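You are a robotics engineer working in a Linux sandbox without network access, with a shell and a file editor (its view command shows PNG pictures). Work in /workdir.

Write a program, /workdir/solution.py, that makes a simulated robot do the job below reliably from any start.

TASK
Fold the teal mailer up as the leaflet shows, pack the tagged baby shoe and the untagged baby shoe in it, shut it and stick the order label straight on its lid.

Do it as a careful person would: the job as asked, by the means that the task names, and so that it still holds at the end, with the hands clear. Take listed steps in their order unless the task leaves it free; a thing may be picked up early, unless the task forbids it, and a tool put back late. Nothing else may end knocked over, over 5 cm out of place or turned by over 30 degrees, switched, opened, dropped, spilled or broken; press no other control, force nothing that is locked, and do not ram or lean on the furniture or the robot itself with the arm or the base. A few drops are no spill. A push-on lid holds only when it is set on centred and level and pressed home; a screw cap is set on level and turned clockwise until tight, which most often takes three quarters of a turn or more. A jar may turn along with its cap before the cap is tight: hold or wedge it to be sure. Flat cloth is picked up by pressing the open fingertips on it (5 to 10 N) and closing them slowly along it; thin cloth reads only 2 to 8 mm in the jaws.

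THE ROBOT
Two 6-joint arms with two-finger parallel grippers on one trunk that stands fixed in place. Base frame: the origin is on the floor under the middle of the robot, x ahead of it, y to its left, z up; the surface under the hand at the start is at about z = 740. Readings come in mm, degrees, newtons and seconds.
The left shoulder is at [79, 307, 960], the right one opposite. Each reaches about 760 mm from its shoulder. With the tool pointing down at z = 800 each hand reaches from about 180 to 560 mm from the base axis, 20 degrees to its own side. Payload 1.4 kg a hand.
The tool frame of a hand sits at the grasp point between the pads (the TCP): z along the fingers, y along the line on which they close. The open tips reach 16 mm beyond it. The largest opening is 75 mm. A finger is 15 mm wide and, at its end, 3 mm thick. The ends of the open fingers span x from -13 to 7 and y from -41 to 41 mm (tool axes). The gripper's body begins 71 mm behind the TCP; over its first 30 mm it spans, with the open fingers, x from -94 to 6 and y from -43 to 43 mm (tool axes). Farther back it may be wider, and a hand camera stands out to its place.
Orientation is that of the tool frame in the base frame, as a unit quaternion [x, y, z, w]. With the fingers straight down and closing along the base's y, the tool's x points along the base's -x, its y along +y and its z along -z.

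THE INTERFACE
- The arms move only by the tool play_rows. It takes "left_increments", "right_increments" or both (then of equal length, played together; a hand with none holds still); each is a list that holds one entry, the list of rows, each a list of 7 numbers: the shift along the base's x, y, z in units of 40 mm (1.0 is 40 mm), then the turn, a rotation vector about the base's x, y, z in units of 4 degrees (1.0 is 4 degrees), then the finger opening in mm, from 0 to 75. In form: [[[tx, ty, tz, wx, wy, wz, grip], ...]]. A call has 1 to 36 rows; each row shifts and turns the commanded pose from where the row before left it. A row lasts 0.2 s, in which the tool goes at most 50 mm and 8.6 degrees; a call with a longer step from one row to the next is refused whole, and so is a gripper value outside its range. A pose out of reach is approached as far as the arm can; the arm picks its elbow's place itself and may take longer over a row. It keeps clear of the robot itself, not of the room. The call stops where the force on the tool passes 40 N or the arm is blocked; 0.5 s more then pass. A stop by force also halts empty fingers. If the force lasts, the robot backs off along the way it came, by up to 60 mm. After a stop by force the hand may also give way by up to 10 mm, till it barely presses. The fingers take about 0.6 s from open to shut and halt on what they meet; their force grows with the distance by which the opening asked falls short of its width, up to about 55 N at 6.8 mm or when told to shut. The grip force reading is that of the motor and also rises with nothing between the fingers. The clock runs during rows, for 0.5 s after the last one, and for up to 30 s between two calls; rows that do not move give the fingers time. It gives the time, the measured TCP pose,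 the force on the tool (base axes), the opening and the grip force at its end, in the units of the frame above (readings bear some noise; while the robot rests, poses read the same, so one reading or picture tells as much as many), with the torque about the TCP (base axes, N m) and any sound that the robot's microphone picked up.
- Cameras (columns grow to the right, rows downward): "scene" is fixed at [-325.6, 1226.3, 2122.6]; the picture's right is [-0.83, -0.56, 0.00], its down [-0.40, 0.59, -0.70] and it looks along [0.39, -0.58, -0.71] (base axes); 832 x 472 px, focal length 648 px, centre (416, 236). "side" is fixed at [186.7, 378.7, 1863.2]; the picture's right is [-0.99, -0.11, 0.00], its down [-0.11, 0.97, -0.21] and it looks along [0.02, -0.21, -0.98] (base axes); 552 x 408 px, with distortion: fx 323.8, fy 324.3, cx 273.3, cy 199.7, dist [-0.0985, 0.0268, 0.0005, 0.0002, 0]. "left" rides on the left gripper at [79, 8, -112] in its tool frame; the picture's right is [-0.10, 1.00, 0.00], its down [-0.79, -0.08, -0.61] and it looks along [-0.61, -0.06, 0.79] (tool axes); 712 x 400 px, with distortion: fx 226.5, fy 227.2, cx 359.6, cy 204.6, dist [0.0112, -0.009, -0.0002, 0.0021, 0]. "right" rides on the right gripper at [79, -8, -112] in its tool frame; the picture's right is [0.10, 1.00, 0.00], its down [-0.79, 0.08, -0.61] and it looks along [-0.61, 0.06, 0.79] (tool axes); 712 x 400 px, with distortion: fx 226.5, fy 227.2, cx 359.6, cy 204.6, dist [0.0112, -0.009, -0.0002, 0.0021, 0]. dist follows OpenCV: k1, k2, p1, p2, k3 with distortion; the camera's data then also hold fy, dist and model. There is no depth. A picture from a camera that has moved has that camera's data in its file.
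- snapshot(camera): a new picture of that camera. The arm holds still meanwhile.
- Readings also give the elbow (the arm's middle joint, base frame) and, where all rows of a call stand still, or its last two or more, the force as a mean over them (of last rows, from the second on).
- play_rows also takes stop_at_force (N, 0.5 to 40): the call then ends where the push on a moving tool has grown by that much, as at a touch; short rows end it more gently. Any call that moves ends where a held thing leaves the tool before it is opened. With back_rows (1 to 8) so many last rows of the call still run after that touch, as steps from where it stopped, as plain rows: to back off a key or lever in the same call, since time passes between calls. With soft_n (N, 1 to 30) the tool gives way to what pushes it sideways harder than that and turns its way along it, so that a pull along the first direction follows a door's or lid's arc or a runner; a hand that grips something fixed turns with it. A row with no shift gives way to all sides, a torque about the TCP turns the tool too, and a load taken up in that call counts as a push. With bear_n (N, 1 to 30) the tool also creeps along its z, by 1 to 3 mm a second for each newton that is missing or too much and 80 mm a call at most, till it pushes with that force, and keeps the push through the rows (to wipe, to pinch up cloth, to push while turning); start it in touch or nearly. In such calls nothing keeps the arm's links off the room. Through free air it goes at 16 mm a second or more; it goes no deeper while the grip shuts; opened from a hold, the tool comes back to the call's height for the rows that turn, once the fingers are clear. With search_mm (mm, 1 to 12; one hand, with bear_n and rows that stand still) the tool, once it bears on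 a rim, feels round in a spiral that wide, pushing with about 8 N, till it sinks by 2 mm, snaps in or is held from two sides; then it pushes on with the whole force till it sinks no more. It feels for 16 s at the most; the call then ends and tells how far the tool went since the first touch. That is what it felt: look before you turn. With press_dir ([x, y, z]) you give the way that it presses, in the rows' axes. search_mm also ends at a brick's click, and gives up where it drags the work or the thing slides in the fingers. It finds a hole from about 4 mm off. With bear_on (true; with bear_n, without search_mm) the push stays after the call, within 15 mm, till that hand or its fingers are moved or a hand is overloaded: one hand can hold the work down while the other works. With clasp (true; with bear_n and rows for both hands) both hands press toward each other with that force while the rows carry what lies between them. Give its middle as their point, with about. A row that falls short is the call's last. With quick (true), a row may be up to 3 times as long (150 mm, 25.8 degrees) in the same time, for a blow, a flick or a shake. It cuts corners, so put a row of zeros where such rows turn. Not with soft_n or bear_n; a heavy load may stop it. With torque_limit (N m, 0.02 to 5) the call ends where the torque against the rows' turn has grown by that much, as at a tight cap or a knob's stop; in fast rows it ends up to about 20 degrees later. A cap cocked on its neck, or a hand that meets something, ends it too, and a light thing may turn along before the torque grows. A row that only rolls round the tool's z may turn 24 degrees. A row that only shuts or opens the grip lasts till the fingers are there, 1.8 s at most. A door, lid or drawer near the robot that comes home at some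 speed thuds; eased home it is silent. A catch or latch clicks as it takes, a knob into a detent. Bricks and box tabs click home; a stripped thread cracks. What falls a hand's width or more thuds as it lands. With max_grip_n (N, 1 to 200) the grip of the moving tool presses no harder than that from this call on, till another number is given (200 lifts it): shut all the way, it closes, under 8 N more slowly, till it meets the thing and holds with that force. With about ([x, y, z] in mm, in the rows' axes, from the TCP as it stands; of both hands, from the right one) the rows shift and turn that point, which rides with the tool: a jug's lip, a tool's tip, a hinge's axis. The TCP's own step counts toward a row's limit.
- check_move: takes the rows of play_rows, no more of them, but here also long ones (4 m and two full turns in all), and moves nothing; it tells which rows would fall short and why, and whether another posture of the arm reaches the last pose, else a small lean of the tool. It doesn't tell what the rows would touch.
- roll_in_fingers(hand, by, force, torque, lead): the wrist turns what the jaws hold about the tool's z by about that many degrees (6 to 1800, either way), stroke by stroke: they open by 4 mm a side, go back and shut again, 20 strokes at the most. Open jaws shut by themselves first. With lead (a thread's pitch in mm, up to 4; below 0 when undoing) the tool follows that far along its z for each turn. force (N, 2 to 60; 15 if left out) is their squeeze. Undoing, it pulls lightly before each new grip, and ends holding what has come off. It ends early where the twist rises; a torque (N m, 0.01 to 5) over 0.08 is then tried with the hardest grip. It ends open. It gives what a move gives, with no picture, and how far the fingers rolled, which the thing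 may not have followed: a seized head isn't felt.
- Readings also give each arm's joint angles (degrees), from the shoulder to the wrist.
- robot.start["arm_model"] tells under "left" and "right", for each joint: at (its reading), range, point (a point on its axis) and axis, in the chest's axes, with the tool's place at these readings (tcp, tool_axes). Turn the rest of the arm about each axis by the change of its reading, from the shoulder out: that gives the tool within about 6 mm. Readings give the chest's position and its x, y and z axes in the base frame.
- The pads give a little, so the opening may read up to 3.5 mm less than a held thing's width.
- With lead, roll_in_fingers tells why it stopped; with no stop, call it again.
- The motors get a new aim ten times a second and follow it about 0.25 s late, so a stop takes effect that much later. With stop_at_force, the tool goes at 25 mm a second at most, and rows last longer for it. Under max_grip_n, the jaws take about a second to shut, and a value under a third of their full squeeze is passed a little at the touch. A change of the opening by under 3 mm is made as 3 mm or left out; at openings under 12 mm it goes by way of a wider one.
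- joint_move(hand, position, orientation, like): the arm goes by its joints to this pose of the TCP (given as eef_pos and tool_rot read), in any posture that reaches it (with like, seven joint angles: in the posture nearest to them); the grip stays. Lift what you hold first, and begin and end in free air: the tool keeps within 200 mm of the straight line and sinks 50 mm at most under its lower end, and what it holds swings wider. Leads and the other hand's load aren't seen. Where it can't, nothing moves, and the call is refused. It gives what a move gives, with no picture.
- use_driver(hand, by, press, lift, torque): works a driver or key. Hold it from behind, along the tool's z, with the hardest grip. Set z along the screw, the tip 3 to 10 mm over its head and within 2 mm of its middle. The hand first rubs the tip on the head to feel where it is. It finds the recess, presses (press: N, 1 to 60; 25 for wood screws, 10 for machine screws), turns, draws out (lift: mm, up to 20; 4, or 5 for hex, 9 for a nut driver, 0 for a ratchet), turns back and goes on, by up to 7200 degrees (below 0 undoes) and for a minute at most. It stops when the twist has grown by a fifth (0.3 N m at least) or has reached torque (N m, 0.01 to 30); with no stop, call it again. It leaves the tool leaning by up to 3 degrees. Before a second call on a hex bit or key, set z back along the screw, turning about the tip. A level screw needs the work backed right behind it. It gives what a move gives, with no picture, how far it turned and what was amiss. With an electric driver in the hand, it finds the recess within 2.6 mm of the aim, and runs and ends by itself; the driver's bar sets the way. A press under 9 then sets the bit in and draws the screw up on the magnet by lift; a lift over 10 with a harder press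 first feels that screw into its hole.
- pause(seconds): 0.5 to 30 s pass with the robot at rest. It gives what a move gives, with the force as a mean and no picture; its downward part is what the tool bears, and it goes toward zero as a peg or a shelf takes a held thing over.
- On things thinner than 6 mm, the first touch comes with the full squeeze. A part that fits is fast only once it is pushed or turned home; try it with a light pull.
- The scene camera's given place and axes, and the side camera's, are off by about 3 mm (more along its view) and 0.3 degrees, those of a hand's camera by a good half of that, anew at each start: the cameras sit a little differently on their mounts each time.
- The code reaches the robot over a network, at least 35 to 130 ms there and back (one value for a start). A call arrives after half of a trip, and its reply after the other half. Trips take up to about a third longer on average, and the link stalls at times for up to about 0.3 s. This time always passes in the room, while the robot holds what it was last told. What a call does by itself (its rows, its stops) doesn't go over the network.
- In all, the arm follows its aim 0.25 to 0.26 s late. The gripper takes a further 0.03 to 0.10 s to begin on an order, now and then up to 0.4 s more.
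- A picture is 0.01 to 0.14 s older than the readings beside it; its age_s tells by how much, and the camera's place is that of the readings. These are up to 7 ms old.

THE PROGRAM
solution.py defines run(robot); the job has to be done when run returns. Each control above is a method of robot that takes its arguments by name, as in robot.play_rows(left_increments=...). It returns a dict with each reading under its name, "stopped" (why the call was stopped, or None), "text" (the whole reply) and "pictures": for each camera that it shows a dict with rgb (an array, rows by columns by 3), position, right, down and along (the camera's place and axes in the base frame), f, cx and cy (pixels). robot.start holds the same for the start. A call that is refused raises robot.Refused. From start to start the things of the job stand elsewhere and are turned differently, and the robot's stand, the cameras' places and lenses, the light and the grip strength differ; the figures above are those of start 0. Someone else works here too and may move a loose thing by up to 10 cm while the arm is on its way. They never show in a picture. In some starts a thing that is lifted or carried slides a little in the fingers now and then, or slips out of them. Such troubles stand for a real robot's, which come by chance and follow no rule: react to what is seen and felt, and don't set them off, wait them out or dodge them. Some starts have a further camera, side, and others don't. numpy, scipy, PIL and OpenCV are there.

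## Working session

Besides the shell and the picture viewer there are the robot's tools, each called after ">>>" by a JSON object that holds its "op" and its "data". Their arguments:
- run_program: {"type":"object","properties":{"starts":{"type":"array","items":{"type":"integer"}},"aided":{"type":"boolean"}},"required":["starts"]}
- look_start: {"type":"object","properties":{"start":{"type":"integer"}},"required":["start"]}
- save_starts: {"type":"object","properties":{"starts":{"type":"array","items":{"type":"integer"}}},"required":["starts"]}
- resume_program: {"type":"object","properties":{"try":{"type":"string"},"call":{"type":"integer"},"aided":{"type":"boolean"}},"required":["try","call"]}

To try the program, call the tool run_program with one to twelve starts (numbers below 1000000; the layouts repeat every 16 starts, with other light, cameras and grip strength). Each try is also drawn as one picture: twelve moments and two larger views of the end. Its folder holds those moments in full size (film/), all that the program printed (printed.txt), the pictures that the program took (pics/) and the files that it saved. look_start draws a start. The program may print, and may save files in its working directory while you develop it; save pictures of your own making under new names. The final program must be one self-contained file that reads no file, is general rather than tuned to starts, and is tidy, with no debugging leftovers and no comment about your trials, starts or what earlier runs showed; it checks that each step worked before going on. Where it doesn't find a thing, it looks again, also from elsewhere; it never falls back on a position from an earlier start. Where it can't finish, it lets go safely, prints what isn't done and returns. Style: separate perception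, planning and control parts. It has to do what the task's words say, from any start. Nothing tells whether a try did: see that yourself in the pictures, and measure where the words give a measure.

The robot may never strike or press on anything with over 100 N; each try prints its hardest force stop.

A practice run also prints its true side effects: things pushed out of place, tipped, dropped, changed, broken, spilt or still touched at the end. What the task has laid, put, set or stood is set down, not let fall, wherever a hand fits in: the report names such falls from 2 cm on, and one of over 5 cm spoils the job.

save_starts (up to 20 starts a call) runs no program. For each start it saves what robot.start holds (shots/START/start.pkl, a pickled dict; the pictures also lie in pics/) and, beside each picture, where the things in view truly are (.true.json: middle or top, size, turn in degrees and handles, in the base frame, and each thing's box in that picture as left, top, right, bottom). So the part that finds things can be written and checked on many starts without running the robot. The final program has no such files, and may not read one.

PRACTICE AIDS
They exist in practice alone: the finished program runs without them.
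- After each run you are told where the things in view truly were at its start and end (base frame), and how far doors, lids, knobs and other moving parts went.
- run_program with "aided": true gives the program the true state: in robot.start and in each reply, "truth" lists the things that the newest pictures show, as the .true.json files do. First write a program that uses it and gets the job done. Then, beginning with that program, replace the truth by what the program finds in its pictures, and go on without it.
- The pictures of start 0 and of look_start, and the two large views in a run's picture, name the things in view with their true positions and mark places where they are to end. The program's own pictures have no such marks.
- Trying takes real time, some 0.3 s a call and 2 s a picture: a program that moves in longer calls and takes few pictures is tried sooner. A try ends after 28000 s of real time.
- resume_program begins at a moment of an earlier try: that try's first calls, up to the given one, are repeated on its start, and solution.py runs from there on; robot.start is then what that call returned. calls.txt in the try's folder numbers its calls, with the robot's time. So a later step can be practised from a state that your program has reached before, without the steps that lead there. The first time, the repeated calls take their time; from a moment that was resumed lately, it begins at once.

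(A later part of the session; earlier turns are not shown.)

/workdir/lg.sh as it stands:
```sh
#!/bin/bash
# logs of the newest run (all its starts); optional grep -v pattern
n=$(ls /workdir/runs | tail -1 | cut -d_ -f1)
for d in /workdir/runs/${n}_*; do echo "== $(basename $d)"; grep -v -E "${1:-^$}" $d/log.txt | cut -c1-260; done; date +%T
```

>>> {"op": "run_program", "data": {"starts": [4,5,9,3], "aided": true}}

```text
start 4: the program ran to its end; ended at 307 s after 173 calls; force stops 0; side effects: none; picture: runs/078_start4/film.png
truly, at the start (base frame, mm): teal mailer middle [338.0, -56.0, 741.0], turned 8.0 degrees; tagged baby shoe middle [474.0, 389.0, 761.0], turned 174.0 degrees; teal mailer inside top [338.0, -53.0, 742.0], turned 8.0 degrees; untagged baby shoe middle [341.0, 383.0, 761.0], turned -139.0 degrees; order label middle [294.0, -413.0, 815.0], turned -64.0 degrees; teal mailer front wall middle [351.0, -146.0, 741.0], turned to 0.0 degrees (shut 90.0, open 0.0); teal mailer left outer wall middle [224.0, -73.0, 741.0], turned to -0.0 degrees (shut 90.0, open 0.0); teal mailer left front ear middle [241.0, -161.0, 741.0], turned to -0.0 degrees (shut 90.0, open 0.0); teal mailer back wall middle [325.0, 34.0, 741.0], turned to -0.0 degrees (shut 90.0, open 0.0); teal mailer lid middle [313.0, 123.0, 741.0], turned to 0.0 degrees (shut 90.0, open 0.0); teal mailer left wall top middle [193.0, -77.0, 741.0], turned to 0.0 degrees (shut 90.0, open 0.0); teal mailer tuck flap middle [301.0, 208.0, 741.0], turned to -0.0 degrees (shut 90.0, open 0.0); teal mailer right outer wall middle [452.0, -40.0, 741.0], turned to 0.0 degrees (shut 90.0, open 0.0); teal mailer right front ear middle [461.0, -130.0, 741.0], turned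 to -0.0 degrees (shut 90.0, open 0.0); teal mailer left back ear middle [216.0, 17.0, 741.0], turned to 0.0 degrees (shut 90.0, open 0.0); teal mailer left lid wing middle [214.0, 111.0, 741.0], turned to 0.0 degrees (shut 90.0, open 0.0)
truly, at the end (base frame, mm): teal mailer middle [390.0, 1.0, 741.0], turned 0.0 degrees; tagged baby shoe middle [474.0, 389.0, 761.0], turned 174.0 degrees; teal mailer inside top [390.0, 5.0, 742.0], turned 0.0 degrees; untagged baby shoe middle [341.0, 383.0, 761.0], turned -139.0 degrees; order label middle [294.0, -413.0, 815.0], turned -64.0 degrees; label feeder middle [330.0, -395.0, 777.0], turned -64.0 degrees; teal mailer tuck flap middle [390.0, 269.0, 741.0], turned to 0.2 degrees (shut 90.0, open 0.0); teal mailer left lid wing middle [291.0, 184.0, 741.0], turned to 0.2 degrees (shut 90.0, open 0.0); teal mailer lid middle [390.0, 182.0, 741.0], turned to 0.0 degrees (shut 90.0, open 0.0); teal mailer right lid wing middle [468.0, 184.0, 763.0], turned to 90.6 degrees (shut 90.0, open 0.0); teal mailer left back ear middle [279.0, 90.0, 741.0], turned to 0.1 degrees (shut 90.0, open 0.0); teal mailer left front ear middle [279.0, -70.0, 767.0], turned to -0.6 degrees (shut 90.0, open 0.0); teal mailer back wall middle [390.0, 92.0, 741.0], turned to -0.1 degrees (shut 90.0, open 0.0); teal mailer front wall middle [390.0, -70.0, 768.0], turned to 71.9 degrees (shut 90.0, open 0.0); teal mailer right back ear middle [501.0, 90.0, 741.0], turned to 0.1 degrees (shut 90.0, open 0.0); teal mailer right front ear middle [501.0, -70.0, 767.0], turned to -0.6 degrees (shut 90.0, open 0.0)
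truly, parts that move: teal mailer front wall turns from 90 (shut) to 0 (open) degrees: 0 at the start, 0 to 72.1 on the way, 71.9 at the end; teal mailer left outer wall turns from 90 (shut) to 0 (open) degrees: -0 at the start, -0 to 0.1 on the way, -0 at the end; teal mailer left front ear turns from 90 (shut) to 0 (open) degrees: -0 at the start, -0.7 to 0.2 on the way, -0.6 at the end; teal mailer back wall turns from 90 (shut) to 0 (open) degrees: -0 at the start, -0.1 to -0 on the way, -0.1 at the end; teal mailer lid turns from 90 (shut) to 0 (open) degrees: 0 at the start, 0 to 0.1 on the way, 0 at the end; teal mailer left wall top turns from 90 (shut) to 0 (open) degrees: 0 at the start, 0 to 0 on the way, -0 at the end; teal mailer tuck flap turns from 90 (shut) to 0 (open) degrees: -0 at the start, -0 to 0.2 on the way, 0.2 at the end; teal mailer right outer wall turns from 90 (shut) to 0 (open) degrees: 0 at the start, 0 to 0 on the way, 0 at the end
Trouble trying to fold the second lid wing: the edge slips off the finger.

start 5: the program ran to its end; ended at 359 s after 200 calls; force stops 0; side effects: none; picture: runs/078_start5/film.png
truly, at the start (base frame, mm): teal mailer middle [458.0, 158.0, 741.0], turned -136.0 degrees; tagged baby shoe middle [605.0, 390.0, 761.0], turned 159.0 degrees; teal mailer inside top [461.0, 155.0, 742.0], turned -136.0 degrees; untagged baby shoe middle [406.0, 426.0, 761.0], turned 43.0 degrees; order label middle [556.0, -224.0, 815.0], turned -81.0 degrees; teal mailer right inner wall middle [332.0, 34.0, 741.0], turned to 0.0 degrees (shut 90.0, open 0.0); teal mailer right wall top middle [354.0, 56.0, 741.0], turned to 0.0 degrees (shut 90.0, open 0.0); teal mailer right outer wall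 middle [376.0, 77.0, 741.0], turned to 0.0 degrees (shut 90.0, open 0.0); teal mailer right back ear middle [441.0, 16.0, 741.0], turned to 0.0 degrees (shut 90.0, open 0.0); teal mailer right front ear middle [316.0, 144.0, 741.0], turned to -0.0 degrees (shut 90.0, open 0.0); teal mailer front wall middle [395.0, 223.0, 741.0], turned to 0.0 degrees (shut 90.0, open 0.0); teal mailer right lid wing middle [515.0, -43.0, 741.0], turned to 0.0 degrees (shut 90.0, open 0.0); teal mailer left front ear middle [475.0, 299.0, 741.0], turned to -0.0 degrees (shut 90.0, open 0.0); teal mailer back wall middle [522.0, 93.0, 741.0], turned to -0.0 degrees (shut 90.0, open 0.0); teal mailer left outer wall middle [541.0, 238.0, 741.0], turned to 0.0 degrees (shut 90.0, open 0.0); teal mailer lid middle [585.0, 28.0, 741.0], turned to 0.0 degrees (shut 90.0, open 0.0)
truly, at the end (base frame, mm): teal mailer middle [455.0, 129.0, 741.0], turned 159.0 degrees; tagged baby shoe middle [605.0, 390.0, 761.0], turned 159.0 degrees; teal mailer inside top [453.0, 125.0, 742.0], turned 159.0 degrees; untagged baby shoe middle [406.0, 426.0, 761.0], turned 43.0 degrees; order label middle [556.0, -224.0, 815.0], turned -81.0 degrees; teal mailer right front ear middle [377.0, 235.0, 767.0], turned to -2.0 degrees (shut 90.0, open 0.0); teal mailer right inner wall middle [290.0, 193.0, 741.0], turned to -0.0 degrees (shut 90.0, open 0.0); teal mailer right wall top middle [318.0, 182.0, 741.0], turned to -0.0 degrees (shut 90.0, open 0.0); teal mailer right outer wall middle [348.0, 170.0, 741.0], turned to 0.0 degrees (shut 90.0, open 0.0); teal mailer front wall middle [480.0, 195.0, 768.0], turned to 72.5 degrees (shut 90.0, open 0.0); teal mailer tuck flap middle [358.0, -121.0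, 741.0], turned to 1.0 degrees (shut 90.0, open 0.0); teal mailer right back ear middle [319.0, 86.0, 741.0], turned to 0.2 degrees (shut 90.0, open 0.0); label feeder middle [596.0, -218.0, 777.0], turned -81.0 degrees; teal mailer left lid wing middle [460.0, -70.0, 763.0], turned to 91.2 degrees (shut 90.0, open 0.0); teal mailer left front ear middle [584.0, 155.0, 767.0], turned to -2.0 degrees (shut 90.0, open 0.0); teal mailer lid middle [389.0, -40.0, 741.0], turned to 0.1 degrees (shut 90.0, open 0.0)
truly, parts that move: teal mailer right inner wall turns from 90 (shut) to 0 (open) degrees: 0 at the start, 0 to 0 on the way, -0 at the end; teal mailer right wall top turns from 90 (shut) to 0 (open) degrees: 0 at the start, 0 to 0 on the way, -0 at the end; teal mailer right outer wall turns from 90 (shut) to 0 (open) degrees: 0 at the start, 0 to 0 on the way, 0 at the end; teal mailer right back ear turns from 90 (shut) to 0 (open) degrees: 0 at the start, 0 to 0.2 on the way, 0.2 at the end; teal mailer right front ear turns from 90 (shut) to 0 (open) degrees: -0 at the start, -2.1 to 0.1 on the way, -2 at the end; teal mailer front wall turns from 90 (shut) to 0 (open) degrees: 0 at the start, 0 to 72.7 on the way, 72.5 at the end; teal mailer right lid wing turns from 90 (shut) to 0 (open) degrees: 0 at the start, 0 to 89.8 on the way, 89.8 at the end; teal mailer left front ear turns from 90 (shut) to 0 (open) degrees: -0 at the start, -2.1 to 0.1 on the way, -2 at the end
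Trouble trying to fold the tuck flap: the edge slips off the finger.

start 9: the program ran to its end; ended at 253 s after 142 calls; force stops 0; side effects: none; picture: runs/078_start9/film.png
truly, at the start (base frame, mm): teal mailer middle [259.0, 150.0, 741.0], turned -111.0 degrees; tagged baby shoe middle [368.0, 392.0, 761.0], turned -10.0 degrees; teal mailer inside top [262.0, 148.0, 742.0], turned -111.0 degrees; untagged baby shoe middle [471.0, 497.0, 761.0], turned 13.0 degrees; order label middle [281.0, -271.0, 815.0], turned -53.0 degrees; teal mailer right back ear middle [302.0, 14.0, 741.0], turned to 0.0 degrees (shut 90.0, open 0.0); teal mailer right wall top middle [205.0, 14.0, 741.0], turned to 0.0 degrees (shut 90.0, open 0.0); teal mailer right outer wall middle [217.0, 43.0, 741.0], turned to 0.0 degrees (shut 90.0, open 0.0); teal mailer right inner wall middle [194.0, -15.0, 741.0], turned to 0.0 degrees (shut 90.0, open 0.0); teal mailer right lid wing middle [393.0, -10.0, 741.0], turned to 0.0 degrees (shut 90.0, open 0.0); teal mailer back wall middle [344.0, 117.0, 741.0], turned to -0.0 degrees (shut 90.0, open 0.0); teal mailer right front ear middle [135.0, 79.0, 741.0], turned to -0.0 degrees (shut 90.0, open 0.0); teal mailer left wall top middle [312.0, 286.0, 741.0], turned to 0.0 degrees (shut 90.0, open 0.0); teal mailer left inner wall middle [323.0, 315.0, 741.0], turned to 0.0 degrees (shut 90.0, open 0.0); teal mailer left outer wall middle [301.0, 257.0, 741.0], turned to 0.0 degrees (shut 90.0, open 0.0); teal mailer lid middle [427.0, 84.0, 741.0], turned to 0.0 degrees (shut 90.0, open 0.0)
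truly, at the end (base frame, mm): teal mailer middle [379.0, 8.0, 741.0], turned -2.0 degrees; tagged baby shoe middle [368.0, 392.0, 761.0], turned -10.0 degrees; teal mailer inside top [379.0, 12.0, 742.0], turned -2.0 degrees; untagged baby shoe middle [471.0, 497.0, 761.0], turned 13.0 degrees; order label middle [281.0, -271.0, 815.0], turned -53.0 degrees; label feeder middle [313.0, -246.0, 777.0], turned -53.0 degrees; teal mailer tuck flap middle [389.0, 275.0, 741.0], turned to 0.0 degrees (shut 90.0, open 0.0); teal mailer left lid wing middle [287.0, 195.0, 741.0], turned to 0.2 degrees (shut 90.0, open 0.0); teal mailer lid middle [386.0, 189.0, 741.0], turned to 0.0 degrees (shut 90.0, open 0.0); teal mailer right lid wing middle [485.0, 187.0, 741.0], turned to 0.2 degrees (shut 90.0, open 0.0); teal mailer left back ear middle [271.0, 102.0, 741.0], turned to 0.1 degrees (shut 90.0, open 0.0); teal mailer back wall middle [382.0, 99.0, 741.0], turned to -0.0 degrees (shut 90.0, open 0.0); teal mailer left front ear middle [264.0, -77.0, 741.0], turned to 0.1 degrees (shut 90.0, open 0.0); teal mailer front wall middle [375.0, -83.0, 741.0], turned to 0.0 degrees (shut 90.0, open 0.0); teal mailer right front ear middle [486.0, -86.0, 741.0], turned to 0.0 degrees (shut 90.0, open 0.0); teal mailer right back ear middle [493.0, 93.0, 741.0], turned to 0.2 degrees (shut 90.0, open 0.0)
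truly, parts that move: teal mailer right back ear turns from 90 (shut) to 0 (open) degrees: 0 at the start, 0 to 0.2 on the way, 0.2 at the end; teal mailer right wall top turns from 90 (shut) to 0 (open) degrees: 0 at the start, -0.1 to 0.7 on the way, -0.1 at the end; teal mailer right outer wall turns from 90 (shut) to 0 (open) degrees: 0 at the start, 0 to 0.2 on the way, 0.2 at the end; teal mailer right inner wall turns from 90 (shut) to 0 (open) degrees: 0 at the start, 0 to 0.1 on the way, 0.1 at the end; teal mailer right lid wing turns from 90 (shut) to 0 (open) degrees: 0 at the start, 0 to 0.2 on the way, 0.2 at the end; teal mailer back wall turns from 90 (shut) to 0 (open) degrees: -0 at the start, -0 to -0 on the way, -0 at the end; teal mailer right front ear turns from 90 (shut) to 0 (open) degrees: -0 at the start, -0 to 0.1 on the way, 0 at the end; teal mailer left wall top turns from 90 (shut) to 0 (open) degrees: 0 at the start, 0 to 0 on the way, 0 at the end
Trouble trying to fold the front wall: the edge slips off the finger.

start 3: the program ran to its end; ended at 297 s after 164 calls; force stops 0; side effects: none; picture: runs/078_start3/film.png
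truly, at the start (base frame, mm): teal mailer middle [431.0, -43.0, 741.0], turned -87.0 degrees; tagged baby shoe middle [430.0, 258.0, 761.0], turned 87.0 degrees; teal mailer inside top [435.0, -43.0, 742.0], turned -87.0 degrees; untagged baby shoe middle [610.0, 205.0, 761.0], turned -59.0 degrees; order label middle [542.0, -427.0, 815.0], turned -55.0 degrees; teal mailer right front ear middle [347.0, -159.0, 741.0], turned to -0.0 degrees (shut 90.0, open 0.0); teal mailer left front ear middle [335.0, 63.0, 741.0], turned to -0.0 degrees (shut 90.0, open 0.0); teal mailer right wall top middle [439.0, -189.0, 741.0], turned to 0.0 degrees (shut 90.0, open 0.0); teal mailer right outer wall middle [437.0, -158.0, 741.0], turned to 0.0 degrees (shut 90.0, open 0.0); teal mailer right inner wall middle [440.0, -220.0, 741.0], turned to 0.0 degrees (shut 90.0, open 0.0); teal mailer left wall top middle [423.0, 103.0, 741.0], turned to 0.0 degrees (shut 90.0, open 0.0); teal mailer left inner wall middle [421.0, 134.0, 741.0], turned to 0.0 degrees (shut 90.0, open 0.0); teal mailer left outer wall middle [425.0, 72.0, 741.0], turned to 0.0 degrees (shut 90.0, open 0.0); teal mailer front wall middle [340.0, -48.0, 741.0], turned to 0.0 degrees (shut 90.0, open 0.0); teal mailer right back ear middle [526.0, -149.0, 741.0], turned to 0.0 degrees (shut 90.0, open 0.0); teal mailer left back ear middle [514.0, 73.0, 741.0], turned to 0.0 degrees (shut 90.0, open 0.0)
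truly, at the end (base frame, mm): teal mailer middle [388.0, 16.0, 741.0], turned -1.0 degrees; tagged baby shoe middle [415.0, 427.0, 761.0], turned 3.0 degrees; teal mailer inside top [388.0, 20.0, 742.0], turned -1.0 degrees; untagged baby shoe middle [531.0, 417.0, 761.0], turned 54.0 degrees; order label middle [542.0, -427.0, 815.0], turned -55.0 degrees; teal mailer tuck flap middle [394.0, 283.0, 741.0], turned to 0.0 degrees (shut 90.0, open 0.0); teal mailer left lid wing middle [293.0, 202.0, 741.0], turned to 0.2 degrees (shut 90.0, open 0.0); teal mailer lid middle [392.0, 197.0, 741.0], turned to 0.0 degrees (shut 90.0, open 0.0); label feeder middle [575.0, -404.0, 777.0], turned -55.0 degrees; teal mailer left back ear middle [279.0, 108.0, 741.0], turned to 0.2 degrees (shut 90.0, open 0.0); teal mailer right lid wing middle [491.0, 197.0, 741.0], turned to 0.2 degrees (shut 90.0, open 0.0); teal mailer back wall middle [390.0, 107.0, 741.0], turned to -0.0 degrees (shut 90.0, open 0.0); teal mailer left front ear middle [275.0, -71.0, 741.0], turned to 0.2 degrees (shut 90.0, open 0.0); teal mailer front wall middle [386.0, -75.0, 741.0], turned to -0.0 degrees (shut 90.0, open 0.0); teal mailer right back ear middle [501.0, 103.0, 741.0], turned to 0.2 degrees (shut 90.0, open 0.0); teal mailer right front ear middle [497.0, -76.0, 741.0], turned to 0.0 degrees (shut 90.0, open 0.0)
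truly, parts that move: teal mailer right front ear turns from 90 (shut) to 0 (open) degrees: -0 at the start, -0 to -0 on the way, 0 at the end; teal mailer left front ear turns from 90 (shut) to 0 (open) degrees: -0 at the start, -0 to 0.2 on the way, 0.2 at the end; teal mailer right wall top turns from 90 (shut) to 0 (open) degrees: 0 at the start, 0 to 0 on the way, 0 at the end; teal mailer right outer wall turns from 90 (shut) to 0 (open) degrees: 0 at the start, 0 to 0.1 on the way, 0 at the end; teal mailer right inner wall turns from 90 (shut) to 0 (open) degrees: 0 at the start, 0 to 0 on the way, 0 at the end; teal mailer left wall top turns from 90 (shut) to 0 (open) degrees: 0 at the start, 0 to 0 on the way, 0 at the end; teal mailer left inner wall turns from 90 (shut) to 0 (open) degrees: 0 at the start, 0 to 0 on the way, 0 at the end; teal mailer left outer wall turns from 90 (shut) to 0 (open) degrees: 0 at the start, -0.6 to 0 on the way, -0.2 at the end
Trouble trying to fold the front wall: the edge slips off the finger.
```

```bash
cd /workdir && ./lg.sh; ls -l --time-style=full-iso runs/078*/ck_0.pkl runs/078*/log.txt | awk '{print $7,$9}'
```

```text
== 078_start3
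STEP 0 call 0 t=0 cpu=0 find the mailer
STEP 1 call 0 t=0 cpu=0 calibrate the arms
  calib views 12 misfit 0.59 (426,-51,-87) true (431,-43,-87) [array([-0.5, -0.5,  4.5]), array([ 1.9,  1.2, -4.9])]
STEP 2 call 34 t=52 cpu=3 survey the table
  room: front 284.0 leaflet 774.0 label (544,-432,-42) shoes (428,252,84) (608,196,126) | true (428,250,87) (607,196,-59) (534,-435,-55) (568,-413,-55)
STEP 3 call 47 t=71 cpu=4 choose a place for the blank
  stances (380,0,0)=0 left None
STEP 4 call 47 t=71 cpu=5 lay the blank ready
  look 72 lr (427,-50,-88) mv 1/0 err(-0,1,-0) tilt 0  [n280 ov0.94]  0.6s
  look 76 lr (444,-13,-59) mv 43/15 err(-0,1,-0) tilt 0  [n336 ov0.97]  1.1s
  look 80 lr (444,-14,-59) mv 1/0 err(1,1,-0) tilt 0  [n300 ov0.96]  0.6s
  look 84 lr (420,-1,-31) mv 10/2 err(0,0,-0) tilt 0  [n321 ov0.96]  0.7s
  look 88 lr (420,-2,-31) mv 1/0 err(1,-0,-1) tilt 0  [n249 ov0.96]  0.6s
  look 92 lr (384,10,-2) mv 11/2 err(-0,1,-1) tilt 0  [n241 ov0.96]  0.8s
STEP 5 call 93 t=170 cpu=12 calibrate the arms again
  calib views 14 misfit 0.62 (387,10,-2) true (388,16,-1) [array([-0.9, -0.5,  4.5]), array([ 1.6,  1.2, -4.9])]
STEP 6 call 133 t=240 cpu=16 fold the front wall
  look 136 rl (387,11,-2) mv 1/0 err(-0,1,0) tilt 0 F=1/0 [n103 ov0.98]  0.8s
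  look 139 r (386,11,-2) mv 1/0 err(-1,1,-0) tilt 0  [n73 ov0.98]  0.3s
  look 146 r (386,9,-2) mv 1/0 err(-1,-0,-0) tilt 0 F=0/-0 [n71 ov0.99]  0.4s
  look 153 r (387,10,-2) mv 1/0 err(-1,0,-0) tilt 0 F=2/-0 [n70 ov0.98]  0.3s
  look 160 r (385,9,-2) mv 2/0 err(-3,-1,-0) tilt 0 F=-0/-0 [n68 ov0.98]  0.3s
>> Trouble trying to fold the front wall: the edge slips off the finger.
GAVE UP
END call 164 t=297 cpu=18
== 078_start4
STEP 0 call 0 t=0 cpu=0 find the mailer
STEP 1 call 0 t=0 cpu=0 calibrate the arms
  calib views 12 misfit 1.04 (324,-55,8) true (338,-56,8) [array([4.3, 0.3, 1.9]), array([ 2.3, -0.1,  1.8])]
STEP 2 call 34 t=54 cpu=3 survey the table
  room: front 136.0 leaflet 614.0 label (284,-412,-63) shoes (324,384,42) (456,388,174) | true (460,390,174) (327,384,-139) (281,-412,-64) (317,-394,-64)
STEP 3 call 47 t=73 cpu=4 choose a place for the blank
  stances (365,0,0)=0 left None
STEP 4 call 47 t=73 cpu=5 lay the blank ready
  look 50 lr (323,-54,8) mv 1/0 err(-1,1,0) tilt 0  [n260 ov0.95]  0.6s
  look 53 lr (377,2,0) mv 12/0 err(0,2,0) tilt 0  [n229 ov0.94]  0.8s
STEP 5 call 54 t=89 cpu=7 calibrate the arms again
  calib views 14 misfit 1.06 (375,2,0) true (390,0,0) [array([4.5, 0.3, 1.9]), array([ 2.6, -0.1,  1.7])]
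STEP 6 call 94 t=155 cpu=11 fold the front wall
  look 97 rl (375,3,0) mv 1/0 err(0,1,-0) tilt 0 F=2/-0 [n166 ov0.98]  0.8s
  look 100 r (375,3,0) mv 0/0 err(0,1,-0) tilt 0  [n115 ov0.98]  0.3s
  look 107 r (375,2,0) mv 1/0 err(0,0,-0) tilt 0 F=1/1 [n111 ov0.98]  0.4s
  look 114 r (375,3,0) mv 1/0 err(0,1,-0) tilt 0 F=21/21 [n121 ov0.98]  0.3s
  look 116 r (375,2,0) mv 1/0 err(0,0,-0) tilt 0 F=72/72 [n69 ov0.97]  0.7s
STEP 7 call 116 t=197 cpu=13 fold the first lid wing
  look 120 lr (376,2,0) mv 1/0 err(1,-1,0) tilt 0 Rw=-0/0 [n196 ov0.98]  0.9s
  look 123 l (376,2,0) mv 1/0 err(1,-1,0) tilt 0  [n154 ov0.94]  0.3s
  look 130 l (377,3,0) mv 1/0 err(2,-0,0) tilt 0 Rw=-1/0 [n150 ov0.94]  0.3s
  look 137 l (376,0,0) mv 3/0 err(1,-3,-0) tilt 0 Rw=2/2 [n147 ov0.94]  0.4s
  look 144 l (376,1,0) mv 1/0 err(1,-2,0) tilt 0 Rw=33/33 [n145 ov0.94]  0.3s
  look 146 l (375,2,1) mv 1/0 err(0,-1,0) tilt 0 Rw=91/91 [n191 ov0.83]  0.4s
STEP 8 call 146 t=256 cpu=17 fold the second lid wing
  look 148 l (375,2,0) mv 0/0 err(1,-1,0) tilt 0 Lw=-0/0 [n149 ov0.92]  0.4s
  look 155 l (376,2,0) mv 1/0 err(1,-1,-0) tilt 0 Lw=1/1 [n135 ov0.91]  0.3s
  look 162 l (376,3,0) mv 1/0 err(1,-0,0) tilt 0 Lw=-1/0 [n147 ov0.91]  0.4s
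  look 169 l (376,3,0) mv 0/0 err(1,-1,-0) tilt 0 Lw=0/0 [n147 ov0.91]  0.3s
>> Trouble trying to fold the second lid wing: the edge slips off the finger.
GAVE UP
END call 173 t=307 cpu=19
== 078_start5
STEP 0 call 0 t=0 cpu=0 find the mailer
STEP 1 call 0 t=0 cpu=0 calibrate the arms
  calib views 12 misfit 0.48 (451,157,-136) true (458,158,-136) [array([ 3.2, -0.3, -0.2]), array([2.1, 0.3, 1.2])]
STEP 2 call 34 t=54 cpu=3 survey the table
  room: front 284.0 leaflet 778.0 label (548,-224,-84) shoes (400,432,36) (592,396,156) | true (596,390,159) (397,425,43) (551,-224,-81) (591,-218,-81)
STEP 3 call 47 t=72 cpu=4 choose a place for the blank
  stances (445,125,160)=11 right None
STEP 4 call 47 t=72 cpu=5 lay the blank ready
  look 50 lr (451,156,-136) mv 1/0 err(1,1,0) tilt 0  [n223 ov0.95]  0.6s
  look 54 lr (380,123,-163) mv 18/5 err(-1,1,-1) tilt 0  [n287 ov0.97]  0.9s
  look 58 lr (379,123,-163) mv 1/0 err(-0,1,-1) tilt 0  [n235 ov0.96]  0.6s
  look 62 lr (420,121,159) mv 8/1 err(-1,1,-1) tilt 0  [n209 ov0.96]  0.7s
  look 66 lr (420,123,159) mv 2/0 err(-1,-0,-0) tilt 0  [n213 ov0.98]  0.6s
  look 69 lr (447,126,159) mv 3/1 err(0,1,-1) tilt 0  [n237 ov0.98]  0.7s
STEP 5 call 70 t=121 cpu=11 calibrate the arms again
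  calib views 14 misfit 1.55 (446,127,159) true (455,128,159) [array([ 2.8, -0.4, -0.3]), array([2.4, 0.3, 1.4])]
STEP 6 call 110 t=187 cpu=15 fold the front wall
  look 113 lr (445,127,159) mv 1/0 err(1,0,-0) tilt 0 F=-1/0 [n144 ov0.98]  0.8s
  look 116 l (445,127,159) mv 1/0 err(1,0,-0) tilt 0  [n63 ov0.98]  0.3s
  look 123 l (445,127,159) mv 0/0 err(1,1,-0) tilt 0 F=1/1 [n77 ov0.99]  0.4s
  look 130 l (445,128,159) mv 1/0 err(1,-0,-0) tilt 0 F=28/28 [n87 ov0.98]  0.4s
  look 132 l (444,128,159) mv 1/0 err(2,0,-0) tilt 0 F=73/73 [n53 ov0.98]  0.4s
STEP 7 call 132 t=230 cpu=17 fold the first lid wing
  look 136 rl (448,127,159) mv 4/0 err(-2,-1,-0) tilt 0 Lw=-0/0 [n126 ov0.95]  0.9s
  look 139 r (448,127,159) mv 1/0 err(-2,-0,-0) tilt 0  [n101 ov0.87]  0.3s
  look 146 r (448,128,159) mv 1/0 err(-1,-1,-0) tilt 0 Lw=1/1 [n98 ov0.87]  0.4s
  look 153 r (447,128,159) mv 1/0 err(-1,-1,-0) tilt 0 Lw=2/2 [n101 ov0.87]  0.3s
  look 160 r (447,127,159) mv 1/0 err(-1,-0,-0) tilt 0 Lw=29/28 [n102 ov0.86]  0.3s
  look 162 r (448,126,158) mv 2/0 err(-3,0,-0) tilt 0 Lw=93/91 [n125 ov0.81]  0.4s
STEP 8 call 162 t=288 cpu=20 fold the second lid wing
  look 164 r (447,128,158) mv 2/0 err(-1,-1,-0) tilt 0 Rw=0/0 [n138 ov0.92]  0.4s
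  look 171 r (449,128,158) mv 1/0 err(-2,-2,-0) tilt 0 Rw=32/31 [n133 ov0.92]  0.3s
  look 173 r (448,128,158) mv 1/0 err(-2,-1,-0) tilt 0 Rw=88/90 [n179 ov0.85]  0.4s
STEP 9 call 173 t=309 cpu=21 fold the tuck flap
  look 175 r (448,128,158) mv 0/0 err(-2,-1,-0) tilt 0 T=0/0 [n153 ov0.95]  0.4s
  look 182 r (447,128,158) mv 1/0 err(-1,-1,-0) tilt 0 T=-1/0 [n157 ov0.95]  0.5s
  look 189 r (447,129,159) mv 0/0 err(-1,-1,-0) tilt 0 T=1/0 [n146 ov0.95]  0.5s
  look 196 r (447,129,159) mv 1/0 err(-0,-1,-0) tilt 0 T=0/1 [n144 ov0.95]  0.4s
>> Trouble trying to fold the tuck flap: the edge slips off the finger.
GAVE UP
END call 200 t=359 cpu=24
== 078_start9
STEP 0 call 0 t=0 cpu=0 find the mailer
STEP 1 call 0 t=0 cpu=0 calibrate the arms
  calib views 12 misfit 0.76 (251,149,-111) true (259,150,-111) [array([ 3.3, -0.7, -0.6]), array([ 0.3,  0.9, -2. ])]
STEP 2 call 34 t=54 cpu=3 survey the table
  room: front 140.0 leaflet 630.0 label (272,-272,-51) shoes (468,496,6) (364,392,174) | true (361,390,-10) (465,495,13) (271,-272,-53) (303,-247,-53)
STEP 3 call 47 t=74 cpu=4 choose a place for the blank
  stances (380,0,0)=0 left None
STEP 4 call 47 t=74 cpu=5 lay the blank ready
  look 50 lr (251,149,-111) mv 1/0 err(1,-0,-0) tilt 0  [n252 ov0.97]  0.5s
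  look 54 lr (295,102,-74) mv 3/0 err(0,1,0) tilt 0  [n216 ov0.93]  0.5s
  look 58 lr (295,103,-73) mv 1/1 err(0,1,1) tilt 0  [n245 ov0.97]  0.5s
  look 62 lr (344,58,-37) mv 10/0 err(1,-0,-0) tilt 0  [n312 ov0.97]  0.7s
  look 66 lr (344,59,-37) mv 1/0 err(1,0,-0) tilt 0  [n211 ov0.93]  0.6s
  look 70 lr (372,5,-2) mv 10/2 err(1,-0,0) tilt 0  [n219 ov0.94]  0.9s
STEP 5 call 71 t=123 cpu=11 calibrate the arms again
  calib views 14 misfit 1.68 (371,6,-2) true (379,7,-2) [array([ 4.1, -0.6, -0.5]), array([ 0.9,  1. , -1.9])]
STEP 6 call 111 t=195 cpu=15 fold the front wall
  look 114 rl (370,6,-2) mv 0/0 err(-0,0,-0) tilt 0 F=1/0 [n153 ov0.98]  0.8s
  look 117 r (370,6,-2) mv 0/0 err(-0,0,-0) tilt 0  [n98 ov0.97]  0.3s
  look 124 r (370,6,-2) mv 0/0 err(-0,0,0) tilt 0 F=1/0 [n104 ov0.97]  0.4s
  look 131 r (370,7,-2) mv 1/0 err(-1,1,-0) tilt 0 F=2/0 [n102 ov0.96]  0.4s
  look 138 r (370,6,-2) mv 1/0 err(-0,1,0) tilt 0 F=1/0 [n103 ov0.96]  0.4s
>> Trouble trying to fold the front wall: the edge slips off the finger.
GAVE UP
END call 142 t=253 cpu=18
20:15:46
20:02:27.131890970 runs/078_start3/ck_0.pkl
20:12:25.183433563 runs/078_start3/log.txt
20:02:27.208153615 runs/078_start4/ck_0.pkl
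20:13:13.271598867 runs/078_start4/log.txt
20:02:28.007819617 runs/078_start5/ck_0.pkl
20:15:17.423854467 runs/078_start5/log.txt
20:02:27.111817931 runs/078_start9/ck_0.pkl
20:11:06.731537149 runs/078_start9/log.txt
```

```bash
cd /workdir && ls && wc -l src/*
```

```text
__pycache__
build.py
dev.py
dry.py
dry2.py
dryall.sh
ed.py
ex.py
flat.py
harness.py
kin.py
lg.sh
lib.py
lib2.py
lib_old.py
off.py
pics
runs
shots
show.py
solution.py
src
src_old
start0
tmp
util.py
   320 src/a_geometry.py
   120 src/b_mailer.py
   593 src/c_perception.py
   481 src/d_recipes.py
   357 src/d_routes.py
   276 src/e_control.py
   487 src/f_job.py
  2634 total
```

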